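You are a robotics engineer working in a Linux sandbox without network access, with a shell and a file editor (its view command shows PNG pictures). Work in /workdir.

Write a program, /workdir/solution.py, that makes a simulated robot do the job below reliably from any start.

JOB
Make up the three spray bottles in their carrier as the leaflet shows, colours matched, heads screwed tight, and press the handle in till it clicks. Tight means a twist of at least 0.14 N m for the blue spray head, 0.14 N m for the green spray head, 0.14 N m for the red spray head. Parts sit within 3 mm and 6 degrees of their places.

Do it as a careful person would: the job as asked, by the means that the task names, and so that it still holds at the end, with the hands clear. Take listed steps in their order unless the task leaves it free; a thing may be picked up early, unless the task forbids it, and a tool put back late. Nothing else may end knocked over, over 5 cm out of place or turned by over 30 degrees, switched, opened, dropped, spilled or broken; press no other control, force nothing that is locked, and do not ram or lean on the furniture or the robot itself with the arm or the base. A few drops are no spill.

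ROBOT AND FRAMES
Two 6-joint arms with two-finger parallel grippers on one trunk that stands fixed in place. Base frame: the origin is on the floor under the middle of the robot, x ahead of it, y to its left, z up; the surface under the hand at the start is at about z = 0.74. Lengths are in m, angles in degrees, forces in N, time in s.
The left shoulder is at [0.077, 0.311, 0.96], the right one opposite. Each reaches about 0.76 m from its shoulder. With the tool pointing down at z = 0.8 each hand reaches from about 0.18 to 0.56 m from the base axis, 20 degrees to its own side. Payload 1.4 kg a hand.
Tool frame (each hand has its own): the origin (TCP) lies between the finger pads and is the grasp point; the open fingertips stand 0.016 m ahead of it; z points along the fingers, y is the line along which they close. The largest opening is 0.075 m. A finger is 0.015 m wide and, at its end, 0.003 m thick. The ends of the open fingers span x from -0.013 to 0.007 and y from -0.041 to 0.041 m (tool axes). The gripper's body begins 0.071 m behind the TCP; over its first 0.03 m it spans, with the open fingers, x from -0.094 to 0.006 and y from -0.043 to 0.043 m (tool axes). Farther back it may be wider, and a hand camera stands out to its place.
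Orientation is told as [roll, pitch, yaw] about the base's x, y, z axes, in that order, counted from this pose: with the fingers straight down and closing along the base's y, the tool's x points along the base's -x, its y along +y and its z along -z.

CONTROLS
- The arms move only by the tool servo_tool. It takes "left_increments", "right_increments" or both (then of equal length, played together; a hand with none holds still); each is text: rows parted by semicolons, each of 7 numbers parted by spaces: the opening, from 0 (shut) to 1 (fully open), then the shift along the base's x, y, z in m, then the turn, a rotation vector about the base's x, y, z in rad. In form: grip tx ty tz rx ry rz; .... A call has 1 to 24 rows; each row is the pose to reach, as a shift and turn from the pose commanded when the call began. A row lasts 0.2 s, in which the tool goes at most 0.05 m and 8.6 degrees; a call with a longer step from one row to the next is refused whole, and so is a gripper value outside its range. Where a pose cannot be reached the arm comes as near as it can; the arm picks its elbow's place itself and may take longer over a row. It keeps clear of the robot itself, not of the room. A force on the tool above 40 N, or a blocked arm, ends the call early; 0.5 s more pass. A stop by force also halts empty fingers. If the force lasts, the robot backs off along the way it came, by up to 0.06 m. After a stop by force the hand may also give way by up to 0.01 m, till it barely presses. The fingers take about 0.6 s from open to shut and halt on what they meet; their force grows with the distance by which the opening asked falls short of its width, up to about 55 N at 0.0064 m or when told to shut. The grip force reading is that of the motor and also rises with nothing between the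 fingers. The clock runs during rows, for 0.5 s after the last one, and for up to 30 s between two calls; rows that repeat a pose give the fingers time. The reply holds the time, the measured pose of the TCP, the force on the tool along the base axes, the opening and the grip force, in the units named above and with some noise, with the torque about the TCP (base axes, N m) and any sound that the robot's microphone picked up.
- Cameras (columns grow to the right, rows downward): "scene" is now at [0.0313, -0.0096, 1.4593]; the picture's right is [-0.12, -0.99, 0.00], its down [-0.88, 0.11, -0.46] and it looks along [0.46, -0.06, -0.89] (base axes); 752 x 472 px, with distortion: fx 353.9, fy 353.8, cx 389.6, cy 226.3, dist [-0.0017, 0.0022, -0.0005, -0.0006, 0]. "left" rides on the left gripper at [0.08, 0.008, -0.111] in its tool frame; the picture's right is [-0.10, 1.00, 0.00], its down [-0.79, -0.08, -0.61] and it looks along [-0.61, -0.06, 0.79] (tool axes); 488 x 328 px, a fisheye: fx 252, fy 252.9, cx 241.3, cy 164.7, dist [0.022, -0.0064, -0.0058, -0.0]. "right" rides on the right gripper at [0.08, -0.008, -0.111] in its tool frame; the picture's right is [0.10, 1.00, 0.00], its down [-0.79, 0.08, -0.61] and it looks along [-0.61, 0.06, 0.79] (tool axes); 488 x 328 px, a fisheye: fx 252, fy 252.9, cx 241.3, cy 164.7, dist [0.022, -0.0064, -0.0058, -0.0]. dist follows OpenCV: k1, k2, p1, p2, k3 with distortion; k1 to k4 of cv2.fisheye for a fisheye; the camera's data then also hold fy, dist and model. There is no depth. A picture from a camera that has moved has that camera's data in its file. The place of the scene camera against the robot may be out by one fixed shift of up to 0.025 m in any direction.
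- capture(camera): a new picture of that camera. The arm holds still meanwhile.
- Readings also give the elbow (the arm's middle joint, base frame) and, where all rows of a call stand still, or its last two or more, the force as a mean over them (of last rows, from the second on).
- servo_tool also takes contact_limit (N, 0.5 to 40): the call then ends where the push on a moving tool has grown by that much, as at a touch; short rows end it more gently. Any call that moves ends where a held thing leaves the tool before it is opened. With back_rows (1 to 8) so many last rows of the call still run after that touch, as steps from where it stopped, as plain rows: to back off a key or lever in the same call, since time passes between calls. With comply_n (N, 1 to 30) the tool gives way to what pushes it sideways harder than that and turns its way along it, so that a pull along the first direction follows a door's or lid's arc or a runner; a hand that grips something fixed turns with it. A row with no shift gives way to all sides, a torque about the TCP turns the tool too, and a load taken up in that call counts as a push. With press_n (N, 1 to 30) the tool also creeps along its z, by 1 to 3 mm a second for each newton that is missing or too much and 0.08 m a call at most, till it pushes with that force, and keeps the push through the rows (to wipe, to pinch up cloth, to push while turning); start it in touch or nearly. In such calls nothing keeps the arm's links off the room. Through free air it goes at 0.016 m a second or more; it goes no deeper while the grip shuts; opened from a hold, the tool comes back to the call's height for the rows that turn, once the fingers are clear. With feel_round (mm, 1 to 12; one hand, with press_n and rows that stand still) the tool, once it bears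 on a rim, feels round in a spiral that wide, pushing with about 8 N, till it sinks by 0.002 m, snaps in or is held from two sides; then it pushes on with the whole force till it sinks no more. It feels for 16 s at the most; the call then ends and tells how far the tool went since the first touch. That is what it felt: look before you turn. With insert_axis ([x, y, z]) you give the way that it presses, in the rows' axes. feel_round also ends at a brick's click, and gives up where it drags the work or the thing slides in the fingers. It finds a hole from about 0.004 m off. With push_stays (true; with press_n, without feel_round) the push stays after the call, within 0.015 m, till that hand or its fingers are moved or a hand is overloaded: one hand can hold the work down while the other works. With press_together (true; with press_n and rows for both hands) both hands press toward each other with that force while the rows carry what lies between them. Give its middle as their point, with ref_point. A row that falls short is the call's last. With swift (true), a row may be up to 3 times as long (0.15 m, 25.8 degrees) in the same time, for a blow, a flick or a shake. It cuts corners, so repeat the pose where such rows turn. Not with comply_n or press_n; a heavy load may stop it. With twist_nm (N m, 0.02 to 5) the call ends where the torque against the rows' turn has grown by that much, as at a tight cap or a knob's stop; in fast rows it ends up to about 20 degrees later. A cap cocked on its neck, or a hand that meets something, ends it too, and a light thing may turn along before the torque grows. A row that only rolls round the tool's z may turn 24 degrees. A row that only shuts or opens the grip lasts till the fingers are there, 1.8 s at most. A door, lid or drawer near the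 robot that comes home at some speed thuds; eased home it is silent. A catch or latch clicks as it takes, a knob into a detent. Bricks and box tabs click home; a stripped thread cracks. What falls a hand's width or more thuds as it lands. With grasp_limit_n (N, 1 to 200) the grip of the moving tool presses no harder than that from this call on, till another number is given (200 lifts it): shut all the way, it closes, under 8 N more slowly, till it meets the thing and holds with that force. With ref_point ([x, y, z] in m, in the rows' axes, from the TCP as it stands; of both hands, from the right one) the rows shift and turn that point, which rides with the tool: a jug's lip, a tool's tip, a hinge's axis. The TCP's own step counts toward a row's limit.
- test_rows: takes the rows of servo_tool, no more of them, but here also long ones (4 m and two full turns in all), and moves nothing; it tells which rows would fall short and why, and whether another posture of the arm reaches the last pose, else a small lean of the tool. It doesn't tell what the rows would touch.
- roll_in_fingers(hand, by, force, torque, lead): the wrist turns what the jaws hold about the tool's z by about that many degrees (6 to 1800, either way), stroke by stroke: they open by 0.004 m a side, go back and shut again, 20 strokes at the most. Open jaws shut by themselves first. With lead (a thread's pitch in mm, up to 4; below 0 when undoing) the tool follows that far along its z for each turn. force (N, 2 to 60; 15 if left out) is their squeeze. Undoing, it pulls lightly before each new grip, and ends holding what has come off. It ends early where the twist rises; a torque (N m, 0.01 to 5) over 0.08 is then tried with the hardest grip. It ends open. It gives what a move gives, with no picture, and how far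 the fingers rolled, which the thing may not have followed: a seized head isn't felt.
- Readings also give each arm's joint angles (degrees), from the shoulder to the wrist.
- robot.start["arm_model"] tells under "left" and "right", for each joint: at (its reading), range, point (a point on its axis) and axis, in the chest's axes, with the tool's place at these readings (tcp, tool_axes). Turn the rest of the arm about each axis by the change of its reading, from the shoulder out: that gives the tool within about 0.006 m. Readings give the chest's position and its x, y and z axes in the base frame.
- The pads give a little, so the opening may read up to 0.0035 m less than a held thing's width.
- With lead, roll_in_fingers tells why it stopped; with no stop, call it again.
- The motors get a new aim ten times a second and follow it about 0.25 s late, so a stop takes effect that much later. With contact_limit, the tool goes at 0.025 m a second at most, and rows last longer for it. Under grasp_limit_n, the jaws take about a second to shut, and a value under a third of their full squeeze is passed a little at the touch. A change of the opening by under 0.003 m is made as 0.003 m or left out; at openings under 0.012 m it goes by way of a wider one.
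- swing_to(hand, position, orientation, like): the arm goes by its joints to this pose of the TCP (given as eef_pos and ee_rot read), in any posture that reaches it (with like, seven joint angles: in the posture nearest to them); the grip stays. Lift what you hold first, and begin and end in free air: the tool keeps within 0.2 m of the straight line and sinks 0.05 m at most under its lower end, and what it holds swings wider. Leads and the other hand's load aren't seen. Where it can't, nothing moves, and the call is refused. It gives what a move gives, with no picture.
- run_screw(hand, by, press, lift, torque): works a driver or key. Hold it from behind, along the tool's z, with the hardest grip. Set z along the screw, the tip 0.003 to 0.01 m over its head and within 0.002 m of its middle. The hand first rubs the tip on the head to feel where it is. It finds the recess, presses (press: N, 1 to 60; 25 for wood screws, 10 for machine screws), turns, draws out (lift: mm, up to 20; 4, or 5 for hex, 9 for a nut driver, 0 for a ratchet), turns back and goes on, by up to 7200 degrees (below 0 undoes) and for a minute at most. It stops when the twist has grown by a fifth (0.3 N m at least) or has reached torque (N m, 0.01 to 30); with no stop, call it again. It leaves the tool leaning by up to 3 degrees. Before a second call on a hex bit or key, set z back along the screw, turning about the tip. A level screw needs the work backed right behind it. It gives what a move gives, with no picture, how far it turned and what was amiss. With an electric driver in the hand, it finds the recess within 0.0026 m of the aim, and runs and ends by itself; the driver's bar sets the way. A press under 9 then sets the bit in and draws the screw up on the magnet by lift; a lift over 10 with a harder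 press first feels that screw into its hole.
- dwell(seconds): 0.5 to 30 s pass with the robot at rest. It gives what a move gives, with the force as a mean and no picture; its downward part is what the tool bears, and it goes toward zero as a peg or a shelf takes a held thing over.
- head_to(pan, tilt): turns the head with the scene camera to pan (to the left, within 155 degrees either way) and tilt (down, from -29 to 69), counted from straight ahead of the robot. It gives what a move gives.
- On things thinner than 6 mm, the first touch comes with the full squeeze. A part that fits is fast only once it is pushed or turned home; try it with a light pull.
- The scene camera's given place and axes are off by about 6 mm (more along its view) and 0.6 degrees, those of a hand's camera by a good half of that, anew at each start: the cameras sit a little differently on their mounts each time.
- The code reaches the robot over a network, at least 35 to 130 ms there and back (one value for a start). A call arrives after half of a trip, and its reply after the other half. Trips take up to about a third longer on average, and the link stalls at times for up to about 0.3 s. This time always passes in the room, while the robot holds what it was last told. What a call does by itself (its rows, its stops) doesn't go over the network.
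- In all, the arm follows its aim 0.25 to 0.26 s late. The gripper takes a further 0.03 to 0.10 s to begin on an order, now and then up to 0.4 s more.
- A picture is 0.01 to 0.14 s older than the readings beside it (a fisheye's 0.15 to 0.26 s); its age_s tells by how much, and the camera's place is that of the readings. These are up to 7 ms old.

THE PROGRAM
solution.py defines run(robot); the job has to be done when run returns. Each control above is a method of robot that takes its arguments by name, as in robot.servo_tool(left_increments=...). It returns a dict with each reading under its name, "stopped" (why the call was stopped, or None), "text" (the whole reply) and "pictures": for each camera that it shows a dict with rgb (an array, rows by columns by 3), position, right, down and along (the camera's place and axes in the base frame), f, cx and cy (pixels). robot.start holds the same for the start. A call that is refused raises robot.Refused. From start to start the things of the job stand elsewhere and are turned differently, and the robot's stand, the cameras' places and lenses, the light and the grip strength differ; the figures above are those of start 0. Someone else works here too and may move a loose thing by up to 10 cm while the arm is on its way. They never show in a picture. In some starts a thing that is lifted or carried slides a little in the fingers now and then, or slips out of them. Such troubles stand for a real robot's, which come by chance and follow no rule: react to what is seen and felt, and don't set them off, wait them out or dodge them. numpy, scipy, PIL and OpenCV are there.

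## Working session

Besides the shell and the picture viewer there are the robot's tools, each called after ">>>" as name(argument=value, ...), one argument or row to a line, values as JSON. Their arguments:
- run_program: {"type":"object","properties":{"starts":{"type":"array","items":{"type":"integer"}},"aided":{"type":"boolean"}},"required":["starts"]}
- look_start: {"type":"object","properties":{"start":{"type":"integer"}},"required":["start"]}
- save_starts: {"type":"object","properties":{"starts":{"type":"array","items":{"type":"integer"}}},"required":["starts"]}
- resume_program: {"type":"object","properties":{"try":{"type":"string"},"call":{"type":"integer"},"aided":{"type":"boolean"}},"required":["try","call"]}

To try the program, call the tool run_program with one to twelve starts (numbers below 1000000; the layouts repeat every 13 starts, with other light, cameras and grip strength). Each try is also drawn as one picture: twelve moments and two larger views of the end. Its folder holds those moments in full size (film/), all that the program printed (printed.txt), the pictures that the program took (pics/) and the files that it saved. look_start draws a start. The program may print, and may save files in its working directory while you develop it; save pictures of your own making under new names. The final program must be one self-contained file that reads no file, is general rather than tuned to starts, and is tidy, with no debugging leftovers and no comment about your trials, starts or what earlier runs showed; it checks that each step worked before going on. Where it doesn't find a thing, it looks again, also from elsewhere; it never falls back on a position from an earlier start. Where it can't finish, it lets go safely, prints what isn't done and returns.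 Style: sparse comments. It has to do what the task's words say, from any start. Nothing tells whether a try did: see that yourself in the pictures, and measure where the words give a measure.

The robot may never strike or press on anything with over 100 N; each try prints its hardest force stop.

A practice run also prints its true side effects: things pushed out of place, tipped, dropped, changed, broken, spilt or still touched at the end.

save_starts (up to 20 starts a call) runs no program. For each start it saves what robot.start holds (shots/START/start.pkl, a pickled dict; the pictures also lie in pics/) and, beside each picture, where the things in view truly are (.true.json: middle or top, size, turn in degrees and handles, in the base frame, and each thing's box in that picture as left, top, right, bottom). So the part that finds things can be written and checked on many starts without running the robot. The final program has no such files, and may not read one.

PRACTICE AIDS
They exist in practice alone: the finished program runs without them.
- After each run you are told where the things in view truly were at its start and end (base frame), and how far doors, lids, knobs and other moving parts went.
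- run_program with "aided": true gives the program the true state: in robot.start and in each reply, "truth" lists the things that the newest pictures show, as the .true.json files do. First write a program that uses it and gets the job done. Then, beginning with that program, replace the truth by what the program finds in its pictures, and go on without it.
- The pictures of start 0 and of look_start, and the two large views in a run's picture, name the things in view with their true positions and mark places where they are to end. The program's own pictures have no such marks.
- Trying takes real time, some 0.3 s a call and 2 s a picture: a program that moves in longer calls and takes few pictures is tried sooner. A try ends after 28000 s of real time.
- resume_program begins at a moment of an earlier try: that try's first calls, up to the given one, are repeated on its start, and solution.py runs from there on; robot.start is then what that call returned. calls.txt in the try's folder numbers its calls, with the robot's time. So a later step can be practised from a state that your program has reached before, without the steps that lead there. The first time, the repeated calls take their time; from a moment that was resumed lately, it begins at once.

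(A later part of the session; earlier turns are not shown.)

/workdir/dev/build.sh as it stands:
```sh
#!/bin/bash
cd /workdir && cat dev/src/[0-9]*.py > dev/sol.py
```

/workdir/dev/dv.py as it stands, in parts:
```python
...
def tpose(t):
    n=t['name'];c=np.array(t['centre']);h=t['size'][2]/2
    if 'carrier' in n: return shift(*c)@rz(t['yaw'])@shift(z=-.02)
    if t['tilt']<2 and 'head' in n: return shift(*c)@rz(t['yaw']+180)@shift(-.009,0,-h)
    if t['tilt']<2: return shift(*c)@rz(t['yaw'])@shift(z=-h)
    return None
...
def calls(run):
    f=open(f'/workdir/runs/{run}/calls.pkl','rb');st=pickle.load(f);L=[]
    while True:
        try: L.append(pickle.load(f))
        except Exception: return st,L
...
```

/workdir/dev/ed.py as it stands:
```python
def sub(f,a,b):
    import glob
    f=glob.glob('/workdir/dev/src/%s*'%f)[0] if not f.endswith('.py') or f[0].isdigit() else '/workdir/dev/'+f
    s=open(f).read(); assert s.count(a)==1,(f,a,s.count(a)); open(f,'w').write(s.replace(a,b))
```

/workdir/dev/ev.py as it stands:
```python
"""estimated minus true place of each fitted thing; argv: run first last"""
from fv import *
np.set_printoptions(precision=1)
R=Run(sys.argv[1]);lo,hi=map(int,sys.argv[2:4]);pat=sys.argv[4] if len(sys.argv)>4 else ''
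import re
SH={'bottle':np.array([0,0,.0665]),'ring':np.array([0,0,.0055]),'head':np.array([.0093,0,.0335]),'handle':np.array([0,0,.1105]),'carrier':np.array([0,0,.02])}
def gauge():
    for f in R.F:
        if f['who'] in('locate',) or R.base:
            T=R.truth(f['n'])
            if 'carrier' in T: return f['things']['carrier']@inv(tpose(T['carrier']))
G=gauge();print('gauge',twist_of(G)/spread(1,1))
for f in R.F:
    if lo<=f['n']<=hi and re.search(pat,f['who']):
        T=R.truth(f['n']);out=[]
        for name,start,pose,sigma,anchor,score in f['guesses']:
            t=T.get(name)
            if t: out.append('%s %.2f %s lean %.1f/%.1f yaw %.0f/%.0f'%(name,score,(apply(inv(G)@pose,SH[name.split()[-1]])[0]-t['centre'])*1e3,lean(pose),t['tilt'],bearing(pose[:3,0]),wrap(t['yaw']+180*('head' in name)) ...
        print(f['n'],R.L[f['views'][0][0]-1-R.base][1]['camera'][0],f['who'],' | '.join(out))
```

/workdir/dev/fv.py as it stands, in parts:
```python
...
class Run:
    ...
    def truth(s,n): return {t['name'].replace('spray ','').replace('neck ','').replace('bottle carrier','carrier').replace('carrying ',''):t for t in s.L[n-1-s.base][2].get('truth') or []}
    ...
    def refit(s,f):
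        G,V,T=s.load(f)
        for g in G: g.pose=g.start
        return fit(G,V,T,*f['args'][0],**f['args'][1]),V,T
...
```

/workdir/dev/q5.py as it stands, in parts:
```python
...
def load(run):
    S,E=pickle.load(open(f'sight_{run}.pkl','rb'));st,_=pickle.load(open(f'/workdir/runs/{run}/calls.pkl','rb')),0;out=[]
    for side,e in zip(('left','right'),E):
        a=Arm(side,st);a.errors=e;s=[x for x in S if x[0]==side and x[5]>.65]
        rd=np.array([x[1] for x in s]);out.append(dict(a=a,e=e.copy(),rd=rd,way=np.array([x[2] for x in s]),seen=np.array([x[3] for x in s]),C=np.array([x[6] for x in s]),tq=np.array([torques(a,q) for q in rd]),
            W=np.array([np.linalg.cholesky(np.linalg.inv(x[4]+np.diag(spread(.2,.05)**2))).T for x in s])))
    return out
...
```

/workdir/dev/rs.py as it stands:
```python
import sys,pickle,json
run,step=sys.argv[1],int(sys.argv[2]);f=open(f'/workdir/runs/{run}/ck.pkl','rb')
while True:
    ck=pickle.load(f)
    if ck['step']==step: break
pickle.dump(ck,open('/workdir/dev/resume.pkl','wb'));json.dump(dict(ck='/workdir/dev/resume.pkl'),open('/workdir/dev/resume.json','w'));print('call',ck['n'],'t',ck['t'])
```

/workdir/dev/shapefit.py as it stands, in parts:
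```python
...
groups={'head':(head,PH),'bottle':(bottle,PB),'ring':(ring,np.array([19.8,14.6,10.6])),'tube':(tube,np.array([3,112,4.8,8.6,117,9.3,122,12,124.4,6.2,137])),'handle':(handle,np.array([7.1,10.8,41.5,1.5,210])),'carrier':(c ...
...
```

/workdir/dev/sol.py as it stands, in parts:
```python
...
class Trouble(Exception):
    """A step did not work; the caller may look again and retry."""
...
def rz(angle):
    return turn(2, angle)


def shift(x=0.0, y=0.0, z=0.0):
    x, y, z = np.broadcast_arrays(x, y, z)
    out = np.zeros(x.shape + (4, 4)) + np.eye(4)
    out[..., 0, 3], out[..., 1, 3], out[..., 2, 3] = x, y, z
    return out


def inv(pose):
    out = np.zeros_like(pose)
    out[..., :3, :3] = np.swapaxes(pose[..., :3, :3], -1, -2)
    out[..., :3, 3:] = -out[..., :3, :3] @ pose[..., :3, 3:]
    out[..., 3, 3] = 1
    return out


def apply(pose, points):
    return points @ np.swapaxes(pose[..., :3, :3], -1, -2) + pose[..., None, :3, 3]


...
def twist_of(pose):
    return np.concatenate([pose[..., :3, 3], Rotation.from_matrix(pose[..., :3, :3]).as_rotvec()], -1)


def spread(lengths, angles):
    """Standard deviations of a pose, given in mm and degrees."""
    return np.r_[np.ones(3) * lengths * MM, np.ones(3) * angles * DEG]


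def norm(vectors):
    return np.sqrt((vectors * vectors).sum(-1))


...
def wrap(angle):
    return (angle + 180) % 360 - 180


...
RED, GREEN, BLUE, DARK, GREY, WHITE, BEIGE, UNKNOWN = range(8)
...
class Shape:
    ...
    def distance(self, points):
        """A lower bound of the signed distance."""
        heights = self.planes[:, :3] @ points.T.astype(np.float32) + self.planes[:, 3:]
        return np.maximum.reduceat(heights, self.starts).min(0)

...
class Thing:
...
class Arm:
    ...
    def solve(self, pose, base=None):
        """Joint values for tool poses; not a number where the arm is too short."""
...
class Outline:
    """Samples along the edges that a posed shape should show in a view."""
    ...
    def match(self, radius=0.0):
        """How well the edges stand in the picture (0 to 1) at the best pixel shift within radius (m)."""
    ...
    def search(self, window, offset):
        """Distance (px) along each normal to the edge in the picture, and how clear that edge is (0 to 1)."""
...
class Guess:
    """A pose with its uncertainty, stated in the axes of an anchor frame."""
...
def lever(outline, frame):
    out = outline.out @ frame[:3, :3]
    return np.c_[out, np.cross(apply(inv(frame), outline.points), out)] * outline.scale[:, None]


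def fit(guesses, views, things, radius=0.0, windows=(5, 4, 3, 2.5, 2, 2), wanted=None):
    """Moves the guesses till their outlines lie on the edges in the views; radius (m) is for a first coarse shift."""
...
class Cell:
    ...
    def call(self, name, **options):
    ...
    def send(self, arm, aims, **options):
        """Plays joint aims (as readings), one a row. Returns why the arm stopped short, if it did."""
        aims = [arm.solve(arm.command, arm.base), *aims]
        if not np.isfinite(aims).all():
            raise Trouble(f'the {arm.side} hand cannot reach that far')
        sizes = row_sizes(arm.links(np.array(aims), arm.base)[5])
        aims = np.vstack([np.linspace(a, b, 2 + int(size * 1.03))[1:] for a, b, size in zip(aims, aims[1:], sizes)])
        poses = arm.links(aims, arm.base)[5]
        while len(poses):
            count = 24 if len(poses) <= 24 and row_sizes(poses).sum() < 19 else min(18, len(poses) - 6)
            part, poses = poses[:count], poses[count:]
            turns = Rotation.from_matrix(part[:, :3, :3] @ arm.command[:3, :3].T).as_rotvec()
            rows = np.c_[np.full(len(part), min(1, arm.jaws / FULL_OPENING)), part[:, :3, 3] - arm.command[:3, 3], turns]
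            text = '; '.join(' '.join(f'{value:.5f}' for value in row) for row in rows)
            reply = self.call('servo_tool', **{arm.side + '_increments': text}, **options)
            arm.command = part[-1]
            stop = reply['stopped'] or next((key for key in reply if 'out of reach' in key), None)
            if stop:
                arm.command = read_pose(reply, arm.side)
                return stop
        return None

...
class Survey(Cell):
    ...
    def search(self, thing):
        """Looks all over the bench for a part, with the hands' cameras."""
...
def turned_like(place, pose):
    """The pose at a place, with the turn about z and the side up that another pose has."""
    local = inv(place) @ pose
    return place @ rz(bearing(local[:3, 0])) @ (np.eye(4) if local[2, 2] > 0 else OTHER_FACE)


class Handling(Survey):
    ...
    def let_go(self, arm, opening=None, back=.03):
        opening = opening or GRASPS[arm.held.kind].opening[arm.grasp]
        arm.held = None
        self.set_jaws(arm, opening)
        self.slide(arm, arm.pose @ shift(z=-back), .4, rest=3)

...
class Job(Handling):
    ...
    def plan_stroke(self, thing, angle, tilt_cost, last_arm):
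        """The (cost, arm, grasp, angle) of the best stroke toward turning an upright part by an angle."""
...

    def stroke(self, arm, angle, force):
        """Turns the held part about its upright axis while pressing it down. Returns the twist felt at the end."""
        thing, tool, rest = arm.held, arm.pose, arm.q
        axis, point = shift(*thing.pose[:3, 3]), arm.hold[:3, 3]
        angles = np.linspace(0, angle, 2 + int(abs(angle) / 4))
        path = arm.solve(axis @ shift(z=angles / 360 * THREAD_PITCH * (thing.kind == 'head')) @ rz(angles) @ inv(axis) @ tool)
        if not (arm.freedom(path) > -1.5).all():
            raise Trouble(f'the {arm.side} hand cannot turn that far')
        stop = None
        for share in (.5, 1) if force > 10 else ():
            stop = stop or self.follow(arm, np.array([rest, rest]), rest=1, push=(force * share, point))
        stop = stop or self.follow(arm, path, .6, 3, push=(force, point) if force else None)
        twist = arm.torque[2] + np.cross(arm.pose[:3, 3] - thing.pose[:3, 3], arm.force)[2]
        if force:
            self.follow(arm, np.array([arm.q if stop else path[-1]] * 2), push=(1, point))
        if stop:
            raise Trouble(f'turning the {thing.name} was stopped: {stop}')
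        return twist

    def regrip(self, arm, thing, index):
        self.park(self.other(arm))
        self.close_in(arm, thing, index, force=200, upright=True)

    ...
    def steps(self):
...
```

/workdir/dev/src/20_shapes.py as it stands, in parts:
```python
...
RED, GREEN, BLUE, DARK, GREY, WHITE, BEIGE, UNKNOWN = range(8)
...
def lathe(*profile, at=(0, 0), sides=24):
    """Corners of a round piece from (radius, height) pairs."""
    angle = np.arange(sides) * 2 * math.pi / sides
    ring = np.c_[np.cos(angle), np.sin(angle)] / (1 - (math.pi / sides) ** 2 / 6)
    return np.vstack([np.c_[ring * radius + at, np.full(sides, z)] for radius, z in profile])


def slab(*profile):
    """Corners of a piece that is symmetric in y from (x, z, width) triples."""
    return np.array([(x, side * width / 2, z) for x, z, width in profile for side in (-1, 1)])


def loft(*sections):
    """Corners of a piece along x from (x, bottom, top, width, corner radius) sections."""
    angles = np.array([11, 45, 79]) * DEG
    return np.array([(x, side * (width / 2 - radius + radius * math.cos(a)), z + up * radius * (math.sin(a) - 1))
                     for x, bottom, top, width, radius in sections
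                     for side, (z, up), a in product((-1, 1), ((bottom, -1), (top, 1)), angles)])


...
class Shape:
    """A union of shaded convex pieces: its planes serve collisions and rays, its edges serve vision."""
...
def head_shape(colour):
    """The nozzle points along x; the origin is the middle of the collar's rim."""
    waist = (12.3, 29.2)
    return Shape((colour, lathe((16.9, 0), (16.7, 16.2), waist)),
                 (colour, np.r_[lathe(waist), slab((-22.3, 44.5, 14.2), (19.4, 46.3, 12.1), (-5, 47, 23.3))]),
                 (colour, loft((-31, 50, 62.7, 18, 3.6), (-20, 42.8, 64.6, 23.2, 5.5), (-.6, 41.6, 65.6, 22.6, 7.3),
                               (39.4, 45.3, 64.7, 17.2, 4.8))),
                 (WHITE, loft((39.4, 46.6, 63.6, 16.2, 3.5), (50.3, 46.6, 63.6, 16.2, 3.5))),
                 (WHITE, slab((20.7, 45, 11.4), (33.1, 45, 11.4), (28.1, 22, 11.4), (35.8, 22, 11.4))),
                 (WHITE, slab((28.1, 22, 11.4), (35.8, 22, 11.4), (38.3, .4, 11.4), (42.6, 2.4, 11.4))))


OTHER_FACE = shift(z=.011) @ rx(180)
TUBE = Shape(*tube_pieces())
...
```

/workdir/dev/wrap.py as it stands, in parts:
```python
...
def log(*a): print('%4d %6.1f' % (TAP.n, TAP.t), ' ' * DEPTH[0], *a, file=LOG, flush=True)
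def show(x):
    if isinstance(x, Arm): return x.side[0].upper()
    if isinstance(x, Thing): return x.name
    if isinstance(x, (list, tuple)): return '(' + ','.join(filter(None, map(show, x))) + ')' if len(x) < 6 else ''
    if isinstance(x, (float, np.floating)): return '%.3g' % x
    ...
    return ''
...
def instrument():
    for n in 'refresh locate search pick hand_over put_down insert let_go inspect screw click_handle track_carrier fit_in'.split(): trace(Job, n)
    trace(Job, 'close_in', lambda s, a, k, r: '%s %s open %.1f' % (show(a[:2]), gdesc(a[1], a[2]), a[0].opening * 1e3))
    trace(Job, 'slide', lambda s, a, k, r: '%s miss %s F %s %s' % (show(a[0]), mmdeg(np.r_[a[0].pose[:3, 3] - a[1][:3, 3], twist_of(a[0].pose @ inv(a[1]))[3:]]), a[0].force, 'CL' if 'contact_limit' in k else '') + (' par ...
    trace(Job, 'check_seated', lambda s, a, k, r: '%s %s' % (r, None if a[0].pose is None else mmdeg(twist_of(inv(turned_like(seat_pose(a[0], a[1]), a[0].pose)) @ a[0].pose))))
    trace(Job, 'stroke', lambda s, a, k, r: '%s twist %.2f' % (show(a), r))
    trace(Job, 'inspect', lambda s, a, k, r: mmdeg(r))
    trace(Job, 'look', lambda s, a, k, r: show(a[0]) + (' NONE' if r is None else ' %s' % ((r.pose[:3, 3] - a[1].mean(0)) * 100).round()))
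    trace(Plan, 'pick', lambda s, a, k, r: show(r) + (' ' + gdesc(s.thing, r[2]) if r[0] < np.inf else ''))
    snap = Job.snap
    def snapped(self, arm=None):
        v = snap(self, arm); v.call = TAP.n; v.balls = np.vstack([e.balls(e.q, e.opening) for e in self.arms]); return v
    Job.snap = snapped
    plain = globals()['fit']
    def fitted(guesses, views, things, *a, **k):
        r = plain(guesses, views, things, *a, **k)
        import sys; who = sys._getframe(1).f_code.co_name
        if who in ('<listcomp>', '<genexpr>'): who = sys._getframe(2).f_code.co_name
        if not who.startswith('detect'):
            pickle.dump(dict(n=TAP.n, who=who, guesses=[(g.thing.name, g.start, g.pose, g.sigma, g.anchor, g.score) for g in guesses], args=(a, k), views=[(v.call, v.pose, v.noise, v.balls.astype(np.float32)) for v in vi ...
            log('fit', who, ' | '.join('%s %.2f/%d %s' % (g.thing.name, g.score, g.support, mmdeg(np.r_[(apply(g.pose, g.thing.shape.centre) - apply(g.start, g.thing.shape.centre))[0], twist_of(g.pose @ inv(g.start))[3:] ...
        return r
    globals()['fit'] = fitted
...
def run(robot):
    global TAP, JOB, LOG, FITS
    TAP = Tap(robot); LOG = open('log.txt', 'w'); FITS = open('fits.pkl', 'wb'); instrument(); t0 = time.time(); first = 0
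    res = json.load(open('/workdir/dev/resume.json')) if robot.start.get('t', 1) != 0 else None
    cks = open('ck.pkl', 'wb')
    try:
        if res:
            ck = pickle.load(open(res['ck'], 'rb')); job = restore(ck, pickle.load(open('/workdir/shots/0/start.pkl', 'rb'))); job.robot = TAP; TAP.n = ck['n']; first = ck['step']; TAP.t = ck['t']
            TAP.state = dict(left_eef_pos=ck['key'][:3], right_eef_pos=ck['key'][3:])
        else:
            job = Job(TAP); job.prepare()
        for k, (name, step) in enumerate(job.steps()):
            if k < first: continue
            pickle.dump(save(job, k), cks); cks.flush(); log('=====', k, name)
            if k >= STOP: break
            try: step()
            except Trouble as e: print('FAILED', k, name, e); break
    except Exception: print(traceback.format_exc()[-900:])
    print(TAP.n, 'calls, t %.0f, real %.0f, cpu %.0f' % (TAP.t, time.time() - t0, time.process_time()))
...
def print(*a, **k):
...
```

```bash
cd /workdir/dev; cat shapefit.py; OMP_NUM_THREADS=1 Z=2 python fv.py 029_start2 403 417 428 439 450 487 528 578
```

```text
from fv import *
def head(p,c):
    return Shape((c,lathe((p[0],0),(p[1],p[2]),(p[3],p[4]))),
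      (c,np.vstack([lathe((p[3],p[4])),slab((p[5],p[6],p[7]),(p[8],p[9],p[10]),(p[11],47,p[12]))])),
      (c,loft((p[13],p[14],p[15],p[16],p[17]),(p[18],p[19],p[20],p[21],p[22]),(p[23],p[24],p[25],p[26],p[27]),(p[28],p[29],p[30],p[31],p[32]))),
      (WHITE,loft((p[28],p[33],p[34],p[35],3.5),(p[36],p[33],p[34],p[35],3.5))),
      (WHITE,slab((p[37],45,p[38]),(p[39],45,p[38]),(p[40],22,p[38]),(p[41],22,p[38]))),
      (WHITE,slab((p[40],22,p[38]),(p[41],22,p[38]),(p[42],p[43],p[38]),(p[44],p[43]+2,p[38]))))
PH=np.array([16.9,16.7,16.2,12.3,29.2,-22.3,44.5,14.2,19.4,46.3,12.1,-5,23.3,-31,50,62.7,18,3.6,-20,42.8,64.6,23.2,5.5,-.6,41.6,65.6,22.6,7.3,39.4,45.3,64.7,17.2,4.8,46.6,63.6,16.2,50.3,20.7,11.4,33.1,28.1,35.8,38.3,.4,42.6])
def bottle(p,c): return Shape((WHITE,lathe((p[0],0),(p[1],p[2]))),(c,lathe((p[3],p[2]),(p[3],p[4]))),(WHITE,lathe((p[1],p[4]),(p[1],p[5]),(p[6],p[7]))),(WHITE,lathe((p[8],p[7]),(p[8],p[10]))),(GREY,lathe((p[9],p[10]),(p[9],p[10]+.05))))
PB=np.array([25.7,25.7,13.5,26,88,92,21.5,104.5,12.8,9.5,133])
def ring(p,c):
    outer,inner=(lathe((r,0),(r,p[2])).reshape(2,24,3) for r in p[:2]);return Shape(*((c,np.hstack([outer[:,[i-2,i-1,i]],inner[:,[i-2,i]]]).reshape(-1,3)) for i in range(0,24,2)))
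def tube(p,c): return Shape((WHITE,lathe((p[0],0),(p[0],p[1]),sides=12)),(DARK,lathe((p[2],p[1]),(p[3],p[4]),(p[5],p[6]))),(DARK,lathe((p[7],p[6]),(p[7],p[8]))),(DARK,lathe((p[9],p[8]),(p[9],p[10]))))
def handle(p,c): return Shape((DARK,lathe((p[0],0),(p[0],205))),(DARK,lathe((p[1]-p[3],-p[2]),(p[1],2-p[2]),(p[1],p[2]-2),(p[1]-p[3],p[2]))[:,[2,1,0]]+[0,0,p[4]]))
def carrier(p,c): return Shape((GREY,lathe((p[0],0),(p[0],p[3]),(p[4],39.9),sides=48)),(DARK,lathe((p[1],39.9),(p[1],40))),*((k,lathe((p[2],39.9),(p[2],40),at=w[:2,3]/MM*p[5]/58,sides=48)) for k,w in WELLS.items()))
groups={'head':(head,PH),'bottle':(bottle,PB),'ring':(ring,np.array([19.8,14.6,10.6])),'tube':(tube,np.array([3,112,4.8,8.6,117,9.3,122,12,124.4,6.2,137])),'handle':(handle,np.array([7.1,10.8,41.5,1.5,210])),'carrier':(carrier,np.array([97,7.2,34.6,38,95,58]))}
kind=sys.argv[1];mk,P0=groups[kind];P=P0.copy();items=[]
for run in sys.argv[2:]:
    R=Run(run);best={}
    for f in R.F:
        for k,g in enumerate(f['guesses']):
            if kind in g[0] and g[5]>.4 and g[0] not in f['tubed'] and len(f['views'])>1 and (k==0 or kind=='carrier') and g[5]>best.get((f['n'],g[0]),(0,))[0]: best[f['n'],g[0]]=(g[5],f,k)
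    for _,f,k in best.values():
        G,V,T=R.load(f)
        for g in G: g.thing.pose=g.pose
        t=G[k].thing;items.append((Thing('x',kind,t.shape,t.colour,t.pose),V,[Thing(o.name,o.kind,o.shape,pose=o.pose) for o in T if o is not t]))
for it,win in enumerate((5,4,3,3,2.5,2,2)):
    H=np.eye(len(P))/2.5**2*6;g=H@(P0-P);res=[];S0=mk(P,0);SD=[mk(P+d*.2,0) for d in np.eye(len(P))];SC={c:mk(P,c) for c in (0,1,2)};sc=[]
    for t,W,things in items:
        t.shape=SC[t.colour or 0];gs=fit([Guess(t,t.pose,spread(5,3))],W,things,0,(win,win))[0];t.pose=gs.pose;sc.append(gs.score)
        oth=[(x.shape,x.pose) for x in things];n=len(P)+6+7*len(W);A=np.diag(np.r_[np.zeros(len(P)),spread(3,2)**-2,np.concatenate([np.r_[v.noise,.15]**-2 for v in W])]);b=np.zeros(n)
        for j,v in enumerate(W):
            cam=t.pose@inv(fit([Guess(t,t.pose,spread(.8,.3))],[v],things,0,(3,2))[0].pose)@v.pose
            o=Outline(v,t.shape,t.pose,oth,cam)
            if len(o.weight)<6: continue
            d,cl=o.search(win,np.zeros(2));loc=apply(inv(t.pose),o.points+o.out*.0002)
            J=np.zeros((len(d),n));J[:,:len(P)]=np.array([S0.distance(loc)-s.distance(loc) for s in SD]).T/.2*o.scale[:,None];k=len(P);J[:,k:k+6]=lever(o,t.pose);J[:,k+6+7*j:k+13+7*j]=np.c_[-lever(o,cam),np.ones(len(d))]
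            w=cl*o.weight/(1+(d/win*2.5)**2)**2/.7**2;A+=J.T*w@J;b+=J.T*w@d;res+=list(abs(d[cl>.5]))
        k=len(P);K=A[:k,k:]@np.linalg.inv(A[k:,k:]);H+=A[:k,:k]-K@A[k:,:k];g+=b[:k]-K@b[k:]
    P+=np.clip(np.linalg.solve(H,g),-1.5,1.5)
print(kind,len(items),'med res %.2f'%np.median(res),'scores',np.percentile(sc,[0,25,50,75,100]),P.round(1).tolist())
```

View /workdir/v/a.png

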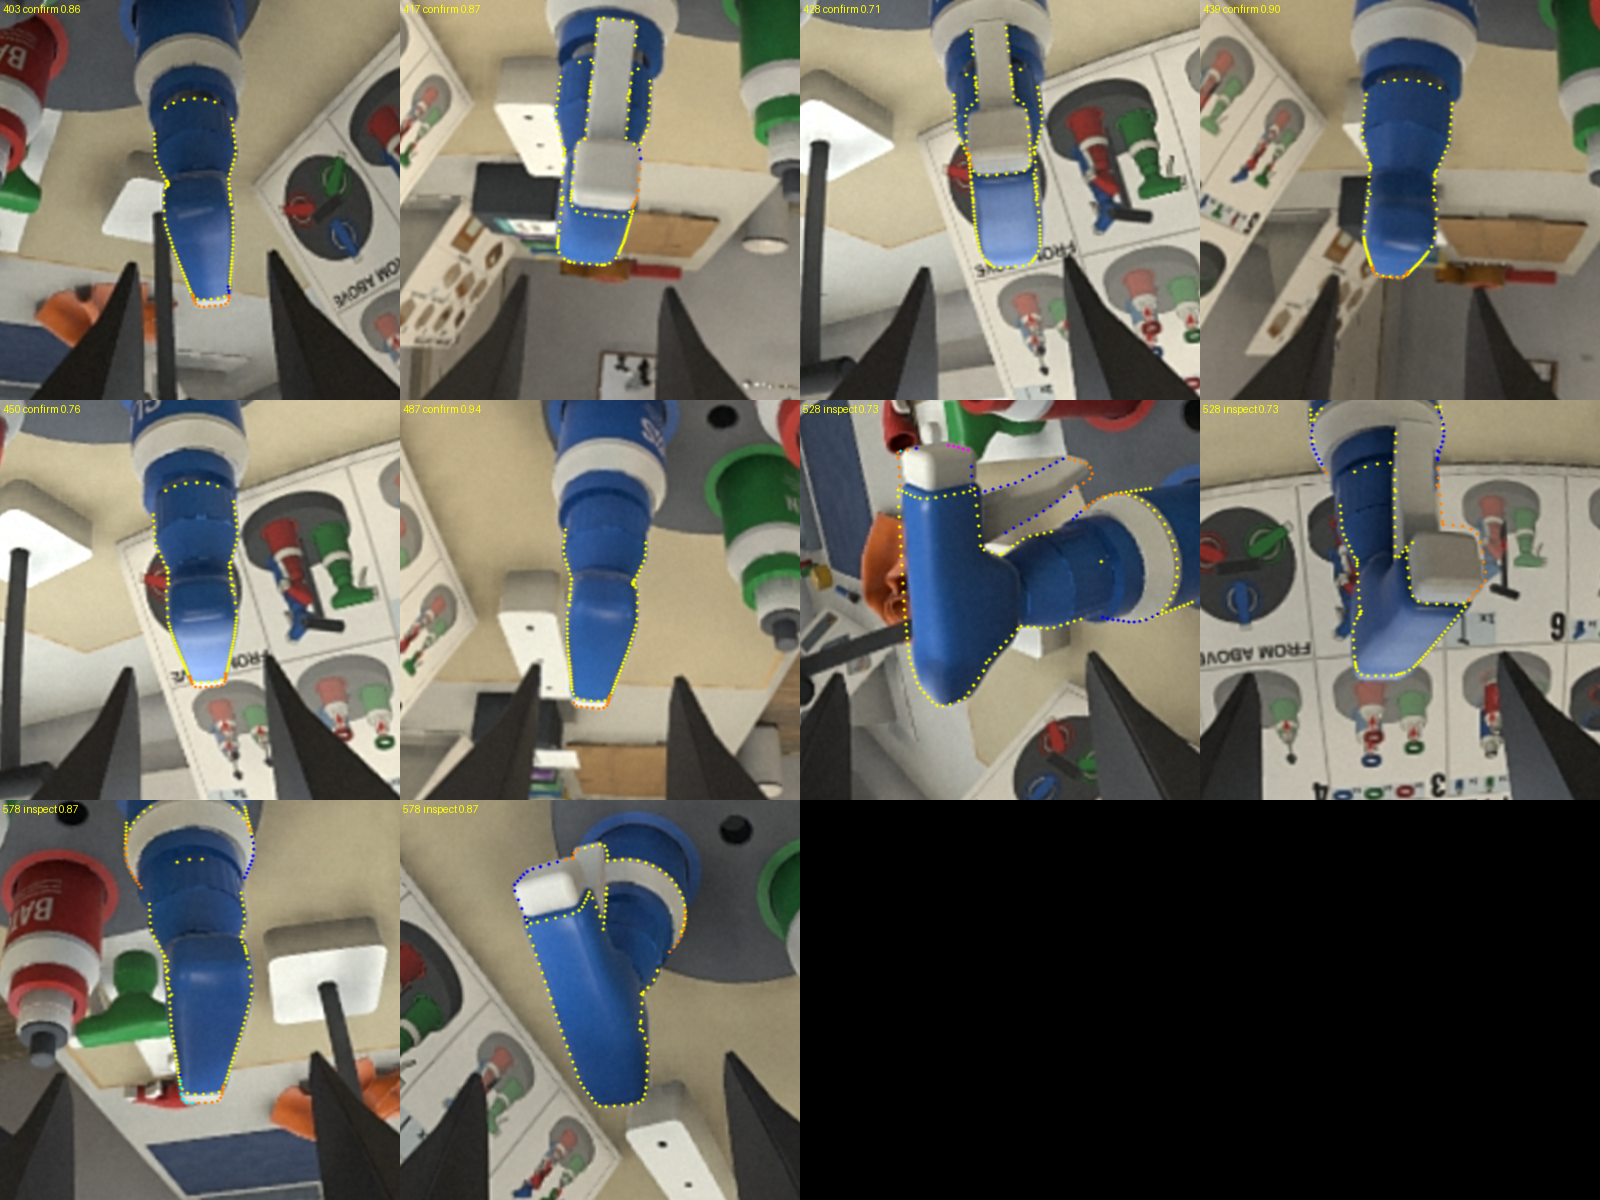

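```bash
cd /workdir/dev; python - <<'E'
import json
for t in json.load(open('/workdir/shots/2/pics/000_scene.true.json'))['things'][:16]: print(t['name'],t['size'],end='; ')
E
cat > shapefit2.py <<'E'
exec(open('/workdir/dev/shapefit.py').read().split('kind=sys.argv')[0])
kind=sys.argv[1];mk,P0=groups[kind];P0=P0*(1.033 if kind=='head' else 1);P=P0.copy();items=[];CEN=np.array([.0094,0,.034])
for run in sys.argv[2:]:
    R=Run(run);best={};GA=None
    for f in R.F:
        T=R.truth(f['n'])
        if GA is None and 'carrier' in T: GA=f['things']['carrier']@inv(tpose(T['carrier']));GA=shift(*(f['things']['carrier']-tpose(T['carrier']))[:3,3]);cc=np.array(T['carrier']['centre'])
        g=f['guesses'][0]
        if kind in g[0] and g[5]>.55 and g[0] in T and g[5]>best.get((f['n'],g[0]),(0,))[0]: best[f['n'],g[0]]=(g[5],f,T[g[0]])
    for _,f,tr in list(best.values())[:26]:
        G,V,T=R.load(f)
        for g in G: g.thing.pose=g.pose
        t=G[0].thing;Rm=t.pose.copy();Rm[:3,3]=0;up=tr['tilt']<1
        if up: Rm=rz(tr['yaw']+180)
        pose=GA@shift(*tr['centre'])@Rm@shift(*-CEN);s=spread(.6 if norm(tr['centre'][:2]-cc[:2])<.1 else 2,.5 if up else 2)
        for v in V: v.noise=spread(.8,.15)
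        items.append((Thing('x',kind,t.shape,t.colour,pose),pose,s,V,[Thing(o.name,o.kind,o.shape,pose=o.pose) for o in T if o is not t]))
for it,win in enumerate((6,4,3,3,2.5,2,2)):
    H=np.eye(len(P))/2**2*6;g=H@(P0-P);res=[];S0=mk(P,0);SD=[mk(P+d*.2,0) for d in np.eye(len(P))];SC={c:mk(P,c) for c in (0,1,2)};sc=[];ds=[]
    for t,pose,s,W,things in items:
        t.shape=SC[t.colour or 0];anchor=pose@shift(*CEN);gs=fit([Guess(t,pose,s,anchor)],W,things,.004,(5,win,win))[0];t.pose=gs.pose;sc.append(gs.score);x0=twist_of(inv(anchor)@gs.pose@inv(pose)@anchor);ds.append(x0)
        oth=[(x.shape,x.pose) for x in things];k=len(P);n=k+6+7*len(W);pr=np.r_[np.zeros(k),s**-2,np.concatenate([np.r_[v.noise,.15]**-2 for v in W])];A=np.diag(pr);x=np.zeros(n);x[k:k+6]=x0;b=np.zeros(n)
        for j,v in enumerate(W):
            keep=v.noise;v.noise=keep*.01;cam=t.pose@inv(fit([Guess(t,t.pose,keep,v.pose)],[v],things,0,(3,2))[0].pose)@v.pose;v.noise=keep;x[k+6+7*j:k+12+7*j]=twist_of(inv(v.pose)@cam)
            o=Outline(v,t.shape,t.pose,oth,cam)
            if len(o.weight)<6: continue
            d,cl=o.search(win,np.zeros(2));loc=apply(inv(t.pose),o.points+o.out*.0002)
            J=np.zeros((len(d),n));J[:,:k]=np.array([S0.distance(loc)-s_.distance(loc) for s_ in SD]).T/.2*o.scale[:,None];J[:,k:k+6]=lever(o,t.pose@shift(*CEN));J[:,k+6+7*j:k+13+7*j]=np.c_[-lever(o,cam),np.ones(len(d))]
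            w=cl*o.weight/(1+(d/win*2.5)**2)**2/.7**2;A+=J.T*w@J;b+=J.T*w@d;res+=list(abs(d[cl>.5]))
        b-=pr*x;K=A[:k,k:]@np.linalg.inv(A[k:,k:]);H+=A[:k,:k]-K@A[k:,:k];g+=b[:k]-K@b[k:]
    P+=np.clip(np.linalg.solve(H,g),-1.5,1.5)
    print('med res %.2f'%np.median(res),np.median(sc).round(2),np.mean(ds,0)/spread(1,1),flush=True)
print(kind,len(items),'scores',np.percentile(sc,[0,25,50,75,100]),P.round(1).tolist())
E
OMP_NUM_THREADS=1 python shapefit2.py head 029_start2 029_start5
```

```text
bottle carrier [0.194, 0.194, 0.04]; blue spray bottle [0.052, 0.052, 0.133]; blue neck ring [0.04, 0.04, 0.011]; dip tube [0.024, 0.024, 0.137]; green spray bottle [0.052, 0.052, 0.133]; green neck ring [0.04, 0.04, 0.011]; dip tube [0.024, 0.024, 0.137]; red spray bottle [0.052, 0.052, 0.133]; red neck ring [0.04, 0.04, 0.011]; dip tube [0.024, 0.024, 0.137]; blue spray head [0.084, 0.034, 0.068]; green spray head [0.084, 0.034, 0.068]; red spray head [0.084, 0.034, 0.068]; carrying handle [0.084, 0.022, 0.221]; drying rack [0.22, 0.07, 0.02]; Traceback (most recent call last):
  File "<stdin>", line 2, in <module>
KeyError: 'size'
Traceback (most recent call last):
  File "/workdir/dev/shapefit2.py", line 7, in <module>
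    if GA is None and 'carrier' in T: GA=f['things']['carrier']@inv(tpose(T['carrier']));GA=shift(*(f['things']['carrier']-tpose(T['carrier']))[:3,3]);cc=np.array(T['carrier']['centre'])
                                         ~~~~~~~~~~~^^^^^^^^^^^
KeyError: 'carrier'
```

```bash
cd /workdir/dev; sed -i "s/if GA is None and 'carrier' in T:/if GA is None and f['who']=='locate' and 'carrier' in T:/; s/if kind in g\[0\] and g\[5\]>.55/if GA is not None and kind in g[0] and g[5]>.55/" shapefit2.py; OMP_NUM_THREADS=1 python shapefit2.py head 029_start2 029_start5
```

```text
med res 0.46 0.78 [ 0.161  0.314 -0.251 -0.023  0.203  0.039]
med res 0.35 0.8 [ 0.159  0.271 -0.318 -0.015  0.22   0.085]
med res 0.33 0.8 [ 0.133  0.255 -0.332 -0.008  0.206  0.098]
med res 0.33 0.81 [ 0.117  0.252 -0.34  -0.027  0.174  0.096]
med res 0.33 0.8 [ 0.102  0.257 -0.358 -0.048  0.148  0.093]
med res 0.30 0.81 [ 0.094  0.245 -0.347 -0.006  0.122  0.1  ]
med res 0.31 0.81 [ 0.082  0.236 -0.334 -0.012  0.097  0.107]
head 52 scores [0.542 0.703 0.812 0.872 0.942] [17.2, 17.2, 16.6, 12.0, 32.4, -20.9, 47.1, 18.6, 20.6, 47.4, 15.9, -5.1, 25.6, -30.6, 52.0, 65.7, 18.4, 4.1, -19.6, 45.3, 66.8, 23.5, 4.7, -3.4, 40.9, 66.9, 24.6, 9.4, 40.7, 47.4, 66.4, 17.7, 5.5, 47.6, 65.1, 16.6, 51.2, 20.9, 11.5, 33.4, 28.8, 35.9, 40.3, 2.2, 43.1]
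```

```bash
cd /workdir/dev; python - <<'E'
from ed import sub
s=open('src/20_shapes.py').read();i=s.index('    waist = (12.3');j=s.index('OTHER_FACE =')
s=s[:i]+'''    waist = (12, 32.4)
    return Shape((colour, lathe((17.2, 0), (17.2, 16.6), waist)),
                 (colour, np.r_[lathe(waist), slab((-20.9, 47.1, 18.6), (20.6, 47.4, 15.9), (-5, 47, 24.8))]),
                 (colour, loft((-30.8, 52, 65.7, 18.4, 4.1), (-19.6, 45.3, 66.8, 23.5, 4.7), (-3.4, 41.5, 67, 24.6, 9),
                               (40.7, 47.4, 66.4, 17.7, 5.5))),
                 (WHITE, loft((40.7, 47.6, 65.1, 16.8, 3.5), (51.4, 47.6, 65.1, 16.8, 3.5))),
                 (WHITE, slab((20.9, 47, 11.5), (33.4, 47, 11.5), (28.8, 22, 11.5), (35.9, 22, 11.5))),
                 (WHITE, slab((28.8, 22, 11.5), (35.9, 22, 11.5), (40.3, 2, 11.5), (43.3, 4, 11.5))))


'''+s[j:]
open('src/20_shapes.py','w').write(s)
sub('ev.py',"'head':np.array([.0093,0,.0335])","'head':np.array([.0094,0,.034])")
sub('ev.py',"f['things']['carrier']@inv(tpose(T['carrier']))","shift(*(f['things']['carrier']-tpose(T['carrier']))[:3,3])")
sub('ev.py',"        for name,start,pose,sigma,anchor,score in f['guesses']:\n","        gs=[(g.thing.name,g.pose,g.score) for g in R.refit(f)[0]] if os.environ.get('RE') else [(g[0],g[2],g[5]) for g in f['guesses']]\n        for name,pose,score in gs:\n")
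sub('ev.py',"import re","import re,os")
sub('shapefit2.py',"CEN=np.array([.0094,0,.034])","CEN=np.array({'head':[.0094,0,.034],'bottle':[0,0,.0665],'ring':[0,0,.0055],'handle':[0,0,.1105]}[kind])")
sub('shapefit2.py',"if up: Rm=rz(tr['yaw']+180)","if up: Rm=rz(tr['yaw']+180) if kind=='head' else turned_like(np.eye(4),Rm)")
sub('shapefit.py',"PB=np.array([25.7,25.7,13.5,26,88,92,21.5,104.5,12.8,9.5,133])","PB=np.array([25.4,25.9,13.4,26,89.2,93.5,21.6,104.8,13,10,132.7])")
sub('shapefit.py',"[19.8,14.6,10.6]","[19.9,14.7,11]")
E
./build.sh; export OMP_NUM_THREADS=1; RE=1 python ev.py 029_start2 360 530 'confirm|hold|insp' | cut -c1-150 & python shapefit2.py bottle 029_start2 029_start5 026_start2| tail -2;python shapefit2.py ring 029_start2 029_start5 | tail -2; wait
```

```text
gauge [-4.3  1.3 -0.   0.   0.   0. ]
364 r confirm blue head 0.90 [-3.5 -2.9 -1.4] lean 109.2/109.0 yaw -95/-94
368 r measure_hold blue head 0.81 [-3.9 -2.3 -0.7] lean 109.3/109.0 yaw -95/-94
373 r measure_hold blue head 0.77 [ 0.3 -0.5  2.1] lean 80.5/80.0 yaw -40/-39
376 l confirm blue head 0.76 [0.5 0.4 1.3] lean 80.5/80.0 yaw -40/-39
384 l measure_hold blue head 0.79 [1.2 1.1 1. ] lean 80.8/81.0 yaw -38/-39
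390 l measure_hold blue head 0.71 [ 0.5  1.7 -0.8] lean 1.4/2.0 yaw -57/-58 | blue bottle 0.58 [ 1.4 -0.7 -0.5] lean 0.4/0.0 yaw -48/48
403 l confirm blue head 0.87 [ 0.9  1.2 -1.3] lean 1.2/0.0 yaw -58/-58
417 r confirm blue head 0.91 [ 2.   0.2 -1.7] lean 1.7/0.0 yaw -98/-97
428 l confirm blue head 0.67 [ 4.  -0.2 -1.6] lean 2.0/0.0 yaw 153/153
439 r confirm blue head 0.91 [ 0.7 -3.1 -1. ] lean 0.6/0.0 yaw 73/73
450 l confirm blue head 0.71 [ 1.8  1.7 -1.2] lean 0.7/0.0 yaw -27/-27
461 r confirm blue head 0.86 [ 1.8  0.7 -1.5] lean 1.6/0.0 yaw -108/-107
473 l confirm blue head 0.84 [ 2.7  0.4 -1.1] lean 2.3/0.0 yaw 153/152
487 r confirm blue head 0.91 [ 1.3 -4.6 -1.1] lean 0.9/0.0 yaw 84/83
499 l confirm blue head 0.85 [-0.5  1.5  0.5] lean 1.1/0.0 yaw 4/4
513 r confirm blue head 0.81 [ 2.1  1.5 -2.2] lean 0.4/0.0 yaw -103/-103
528 l inspect blue head 0.74 [ 1.5  1.3 -0.8] lean 0.8/0.0 yaw 167/167 | blue bottle 0.28 [ 1.3  1.2 -0.5] lean 0.4/0.0 yaw -48/93
530 l confirm blue head 0.88 [ 2.9  0.2 -1.7] lean 1.9/0.0 yaw 167/167
med res 0.24 0.7 [-0.591  0.993 -0.423  0.174  0.16  -0.012]
bottle 40 scores [0.557 0.649 0.699 0.739 0.846] [25.9, 26.2, 12.9, 25.9, 89.0, 92.8, 21.6, 104.4, 13.1, 10.1, 132.3]
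med res 0.24 0.89 [-1.52   0.932 -0.391 -0.005 -0.002  0.011]
ring 41 scores [0.557 0.833 0.893 0.934 0.969] [20.0, 14.8, 10.9]
```

```bash
cd /workdir/dev; cat > q9.py <<'E'
from dv import *
import re
np.set_printoptions(precision=2)
for run in sys.argv[1:]:
    st,L=calls(run);base=0 if st.get('t',1)==0 else pickle.load(open(f'/workdir/runs/{run}/ck.pkl','rb'))['n'];col=None;print(run)
    for line in open(f'/workdir/runs/{run}/log.txt'):
        if ' screw ' in line and 'head' in line: col=line.split()[-2];print(col)
        m=re.match(r'\s*(\d+).*stroke \((.),([-\d.]+),(\d+)\) twist (.*)',line)
        if m:
            n=int(m[1])-base;r=L[n-2][2];side={'L':'left','R':'right'}[m[2]]
            def T(k):
                for j in range(k,-1,-1):
                    t={x['name']:x for x in L[j][2].get('truth') or []}
                    if f'{col} spray head' in t and f'{col} spray bottle' in t: return t[f'{col} spray head'],t[f'{col} spray bottle']
            h,b=T(n-2);h2,b2=T(min(n+1,len(L)-1))
            print(m[1],m[2],m[3],m[4],'twist',m[5],'F',r.get(side+'_mean force'),'T',r[side+'_ft_torque'],'rel',wrap(h['yaw']-b['yaw']),'after',wrap(h2['yaw']-b2['yaw']),'tilt',b['tilt'],b2['tilt'],'z',h['centre'][2])
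E
python q9.py 029_start2 029_start5 | cut -c1-150 | awk 'NR<18 || (NR>28 && NR<46)'
```

```text
029_start2
blue
412 L -40 7 twist -0.02 F [-1.02, 0.52, 5.35] T [0.07, 0.33, -0.03] rel 36.0 after 36.0 tilt 0 0 z 0.911
423 R -110 7 twist 0.04 F [-1.13, -1.24, 8.04] T [-0.02, -0.01, 0.04] rel -72.0 after -72.0 tilt 1 0 z 0.91
434 L -80 7 twist 0.01 F [-2.09, 0.45, 5.02] T [-0.07, -0.06, 0.02] rel -151.0 after -151.0 tilt 0 0 z 0.909
445 R -100 7 twist 0.06 F [-1.79, -0.84, 8.63] T [0.14, -0.09, 0.05] rel 111.0 after 111.0 tilt 1 0 z 0.908
456 L -80 7 twist 0.07 F [-2.05, 0.26, 5.37] T [-0.09, -0.18, 0.06] rel 36.0 after 36.0 tilt 0 0 z 0.907
468 R -100 7 twist -0.01 F [-1.26, -1.39, 8.85] T [0.0, -0.05, -0.01] rel -61.0 after -62.0 tilt 0 0 z 0.906
482 L -70 24 twist 0.10 F [-1.03, 0.58, 25.01] T [-0.08, -0.16, 0.1] rel -105.0 after -106.0 tilt 1 0 z 0.905
494 R -80.8 24 twist 0.10 F [-1.55, -0.51, 27.19] T [0.01, -0.08, 0.1] rel -106.0 after -106.0 tilt 0 0 z 0.905
508 L -110 24 twist 0.12 F [-0.91, -0.16, 25.19] T [-0.05, -0.16, 0.12] rel -105.0 after -105.0 tilt 1 0 z 0.905
521 R -90 24 twist 0.18 F [-1.53, -1.48, 25.57] T [0.09, -0.18, 0.18] rel -106.0 after -106.0 tilt 1 0 z 0.905
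538 L -90 24 twist 0.09 F [-0.64, 0.16, 26.07] T [-0.01, 0.15, 0.09] rel -106.0 after -105.0 tilt 0 0 z 0.905
550 R -75.1 24 twist 0.20 F [-0.55, -0.77, 28.17] T [0.2, 0.01, 0.2] rel -106.0 after -106.0 tilt 0 0 z 0.905
571 L -110 24 twist 0.15 F [-1.29, 0.42, 25.31] T [-0.1, -0.16, 0.14] rel -105.0 after -105.0 tilt 0 0 z 0.905
589 R -100 24 twist 0.02 F [-1.53, -1.28, 25.1] T [-0.06, -0.07, 0.02] rel -106.0 after -106.0 tilt 1 0 z 0.905
603 L -80 24 twist 0.08 F [-1.72, 0.31, 25.09] T [-0.01, -0.02, 0.09] rel -105.0 after -105.0 tilt 0 0 z 0.905
029_start5
blue
407 L -50 7 twist 0.04 F [-1.16, 0.71, 6.8] T [-0.05, 0.0, 0.03] rel 61.0 after 61.0 tilt 0 0 z 0.911
419 R -130 7 twist 0.03 F [-0.94, -0.77, 9.17] T [-0.04, -0.05, 0.03] rel -65.0 after -65.0 tilt 0 0 z 0.909
433 L -50 7 twist 0.02 F [-1.76, 0.05, 6.02] T [-0.1, -0.1, 0.02] rel -113.0 after -113.0 tilt 0 0 z 0.909
445 R -130 7 twist 0.03 F [-1.85, -0.31, 8.15] T [-0.02, -0.08, 0.02] rel 120.0 after 120.0 tilt 1 0 z 0.907
457 L -50 7 twist 0.02 F [-0.65, -0.45, 6.27] T [-0.02, -0.05, 0.02] rel 73.0 after 73.0 tilt 0 0 z 0.907
470 R -130 7 twist 0.02 F [-1.56, -1.05, 7.69] T [0.01, 0.0, 0.02] rel -53.0 after -52.0 tilt 0 0 z 0.905
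482 R -10 24 twist 0.05 F [-0.11, -1.25, 26.02] T [0.12, 0.01, 0.05] rel -60.0 after -60.0 tilt 0 0 z 0.905
494 R -10 24 twist 0.09 F [-0.82, -0.23, 25.87] T [-0.05, -0.09, 0.09] rel -67.0 after -67.0 tilt 0 0 z 0.905
507 L -30 24 twist 0.10 F [-1.68, 0.23, 23.62] T [-0.11, -0.12, 0.1] rel -71.0 after -72.0 tilt 0 0 z 0.905
520 R -89.6 24 twist 0.17 F [-2.02, -1.48, 28.0] T [0.06, -0.07, 0.16] rel -71.0 after -71.0 tilt 0 0 z 0.905
540 R -40 24 twist 0.16 F [-0.76, -0.85, 26.18] T [0.08, 0.0, 0.16] rel -71.0 after -71.0 tilt 0 0 z 0.905
556 R -10 24 twist 0.12 F [-1.09, -0.45, 25.59] T [0.0, -0.08, 0.11] rel -72.0 after -71.0 tilt 0 0 z 0.905
571 R -30 24 twist 0.20 F [-0.54, -1.49, 26.56] T [0.14, -0.1, 0.2] rel -71.0 after -71.0 tilt 0 0 z 0.905
589 R -150 24 twist 0.12 F [0.35, 0.45, 26.62] T [-0.01, -0.1, 0.12] rel -71.0 after -71.0 tilt 0 0 z 0.905
601 R -10 24 twist 0.12 F [-0.49, -0.81, 25.24] T [0.07, 0.01, 0.12] rel -71.0 after -71.0 tilt 0 0 z 0.905
```

```bash
cd /workdir/dev; python - <<'E'
from ed import sub
sub('90',"def stroke(self, arm, angle, force):","def stroke(self, arm, angle, force, **options):")
sub('90',"push=(force, point) if force else None)","push=(force, point) if force else None, **options)")
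sub('90',"""        if stop:
            raise Trouble(f'turning the {thing.name} was stopped: {stop}')
        return twist""","""        return twist, stop""")
sub('wrap.py',"'%s twist %.2f' % (show(a), r)","'%s twist %.2f %s %s' % (show(a), *r, k)")
sub('wrap.py',"        for k, (name, step) in enumerate(job.steps()):","        if 'experiment' in globals(): return experiment(job)\n        for k, (name, step) in enumerate(job.steps()):")
E
cat > e5.py <<'E'
def experiment(job):
    head = job.heads[BLUE]; turned = 0; arm = None
    def rel():
        t = {x['name']: x for x in job.call('capture', camera='scene')['truth']}; h, b = t['blue spray head'], t['blue spray bottle']
        log('rel', wrap(h['yaw'] - b['yaw']), 'bottle', b['yaw'], b['tilt'], 'carrier', t['bottle carrier']['yaw'], t['bottle carrier']['centre'])
    def one(angle, push, **k):
        nonlocal arm
        _, arm, index, angle = job.plan_stroke(head, angle, 2, arm)
        job.regrip(arm, head, index); job.stroke(arm, angle, push, **k); job.let_go(arm); rel(); return angle
    while turned < 500: turned -= one(turned - 500, 5)
    for push, tw in ((24, .1), (24, .14), (24, .18), (24, .22), (32, .18), (32, .22), (32, .26), (32, .3)):
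        one(-50, push, twist_nm=tw)
    for push, tw in ((32, .05), (32, .08), (32, .11), (32, .14), (32, .18)):
        one(25, push, twist_nm=tw)
E
./build.sh; cat sol.py wrap.py e5.py > ../solution.py; python rs.py 029_start2 10
```

```text
call 400 t 741.3
```

>>> resume_program(
  try="029_start2",
  call=400,
  aided=true,
)

```text
start 2: the program ran to its end; ended at 975 s after 123 calls; force stops 1, the hardest at 42 N; side effects: none; picture: runs/030_start2/film.png
truly, at the start (base frame, m): bottle carrier middle [0.394, 0.008, 0.769], turned -88.0 degrees; blue spray bottle middle [0.336, 0.415, 0.815], turned 97.0 degrees; blue neck ring middle [0.333, 0.314, 0.754], turned -27.0 degrees; dip tube middle [0.527, 0.339, 0.823], turned -90.0 degrees; green spray bottle middle [0.613, 0.348, 0.815], turned 100.0 degrees; green neck ring middle [0.346, 0.241, 0.754], turned 35.0 degrees; dip tube middle [0.528, 0.279, 0.822], turned -90.0 degrees; red spray bottle middle [0.439, 0.161, 0.815], turned -44.0 degrees; red neck ring middle [0.466, 0.429, 0.752], turned -109.0 degrees; dip tube middle [0.528, 0.219, 0.822], turned -90.0 degrees; blue spray head middle [0.416, -0.274, 0.768], turned 86.0 degrees; green spray head middle [0.37, -0.152, 0.791], turned 0.0 degrees; red spray head middle [0.353, -0.373, 0.761], turned -45.0 degrees; carrying handle middle [0.526, -0.191, 0.864], turned -90.0 degrees; drying rack middle [0.381, -0.227, 0.759], turned -90.0 degrees; brown carton right bottom flap middle [0.334, 0.72, 0.744], turned to -0.0 degrees (shut 90.0, open 0.0)
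truly, at the end (base frame, m): bottle carrier middle [0.394, 0.008, 0.769], turned -88.0 degrees; blue spray bottle middle [0.451, 0.01, 0.82], turned 31.0 degrees; blue neck ring middle [0.451, 0.01, 0.864], turned -84.0 degrees; dip tube middle [0.364, 0.058, 0.833], turned -134.0 degrees; green spray bottle middle [0.363, 0.057, 0.82], turned 34.0 degrees; green neck ring middle [0.363, 0.057, 0.864], turned 166.0 degrees; dip tube middle [0.367, -0.043, 0.833], turned -139.0 degrees; red spray bottle middle [0.367, -0.043, 0.82], turned -72.0 degrees; red neck ring middle [0.367, -0.043, 0.864], turned -17.0 degrees; blue spray head middle [0.446, 0.02, 0.905], turned -63.0 degrees; green spray head middle [0.37, -0.152, 0.791], turned 0.0 degrees; red spray head middle [0.353, -0.373, 0.761], turned -45.0 degrees; carrying handle middle [0.526, -0.191, 0.864], turned -90.0 degrees; beige work board middle [0.53, 0.029, 0.744], turned -90.0 degrees; spray bottle leaflet middle [0.693, 0.06, 0.882], turned -90.0 degrees; handle stand middle [0.526, -0.191, 0.764], turned -90.0 degrees
truly, parts that move: brown carton right bottom flap turns from 90 (shut) to 0 (open) degrees: -0 at the start, -0 to -0 on the way, -0 at the end; brown carton back bottom flap turns from 90 (shut) to 0 (open) degrees: 0 at the start, 0 to 0 on the way, 0 at the end
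globals(): return experiment(job)
                                         ~~~~~~~~~~^^^^^
  File "solution.py", line 2027, in experiment
    one(-50, push, twist_nm=tw)
    ~~~^^^^^^^^^^^^^^^^^^^^^^^^
  File "solution.py", line 2024, in one
    job.regrip(arm, head, index); job.stroke(arm, angle, push, **k); job.let_go(arm); rel(); return angle
    ~~~~~~~~~~^^^^^^^^^^^^^^^^^^
  File "solution.py", line 1837, in regrip
    self.close_in(arm, thing, index, force=200, upright=True)
    ~~~~~~~~~~~~~^^^^^^^^^^^^^^^^^^^^^^^^^^^^^^^^^^^^^^^^^^^^
  File "solution.py", line 1948, in g
    try: r = f(self, *a, **k)
             ~^^^^^^^^^^^^^^^
  File "solution.py", line 1609, in close_in
    self.confirm(arm, thing, views)
    ~~~~~~~~~~~~^^^^^^^^^^^^^^^^^^^
  File "solution.py", line 1595, in confirm
    raise Trouble(f'the {thing.name} has moved')
<run_path>.Trouble: the blue head has moved

523 calls, t 975, real 391, cpu 4
```

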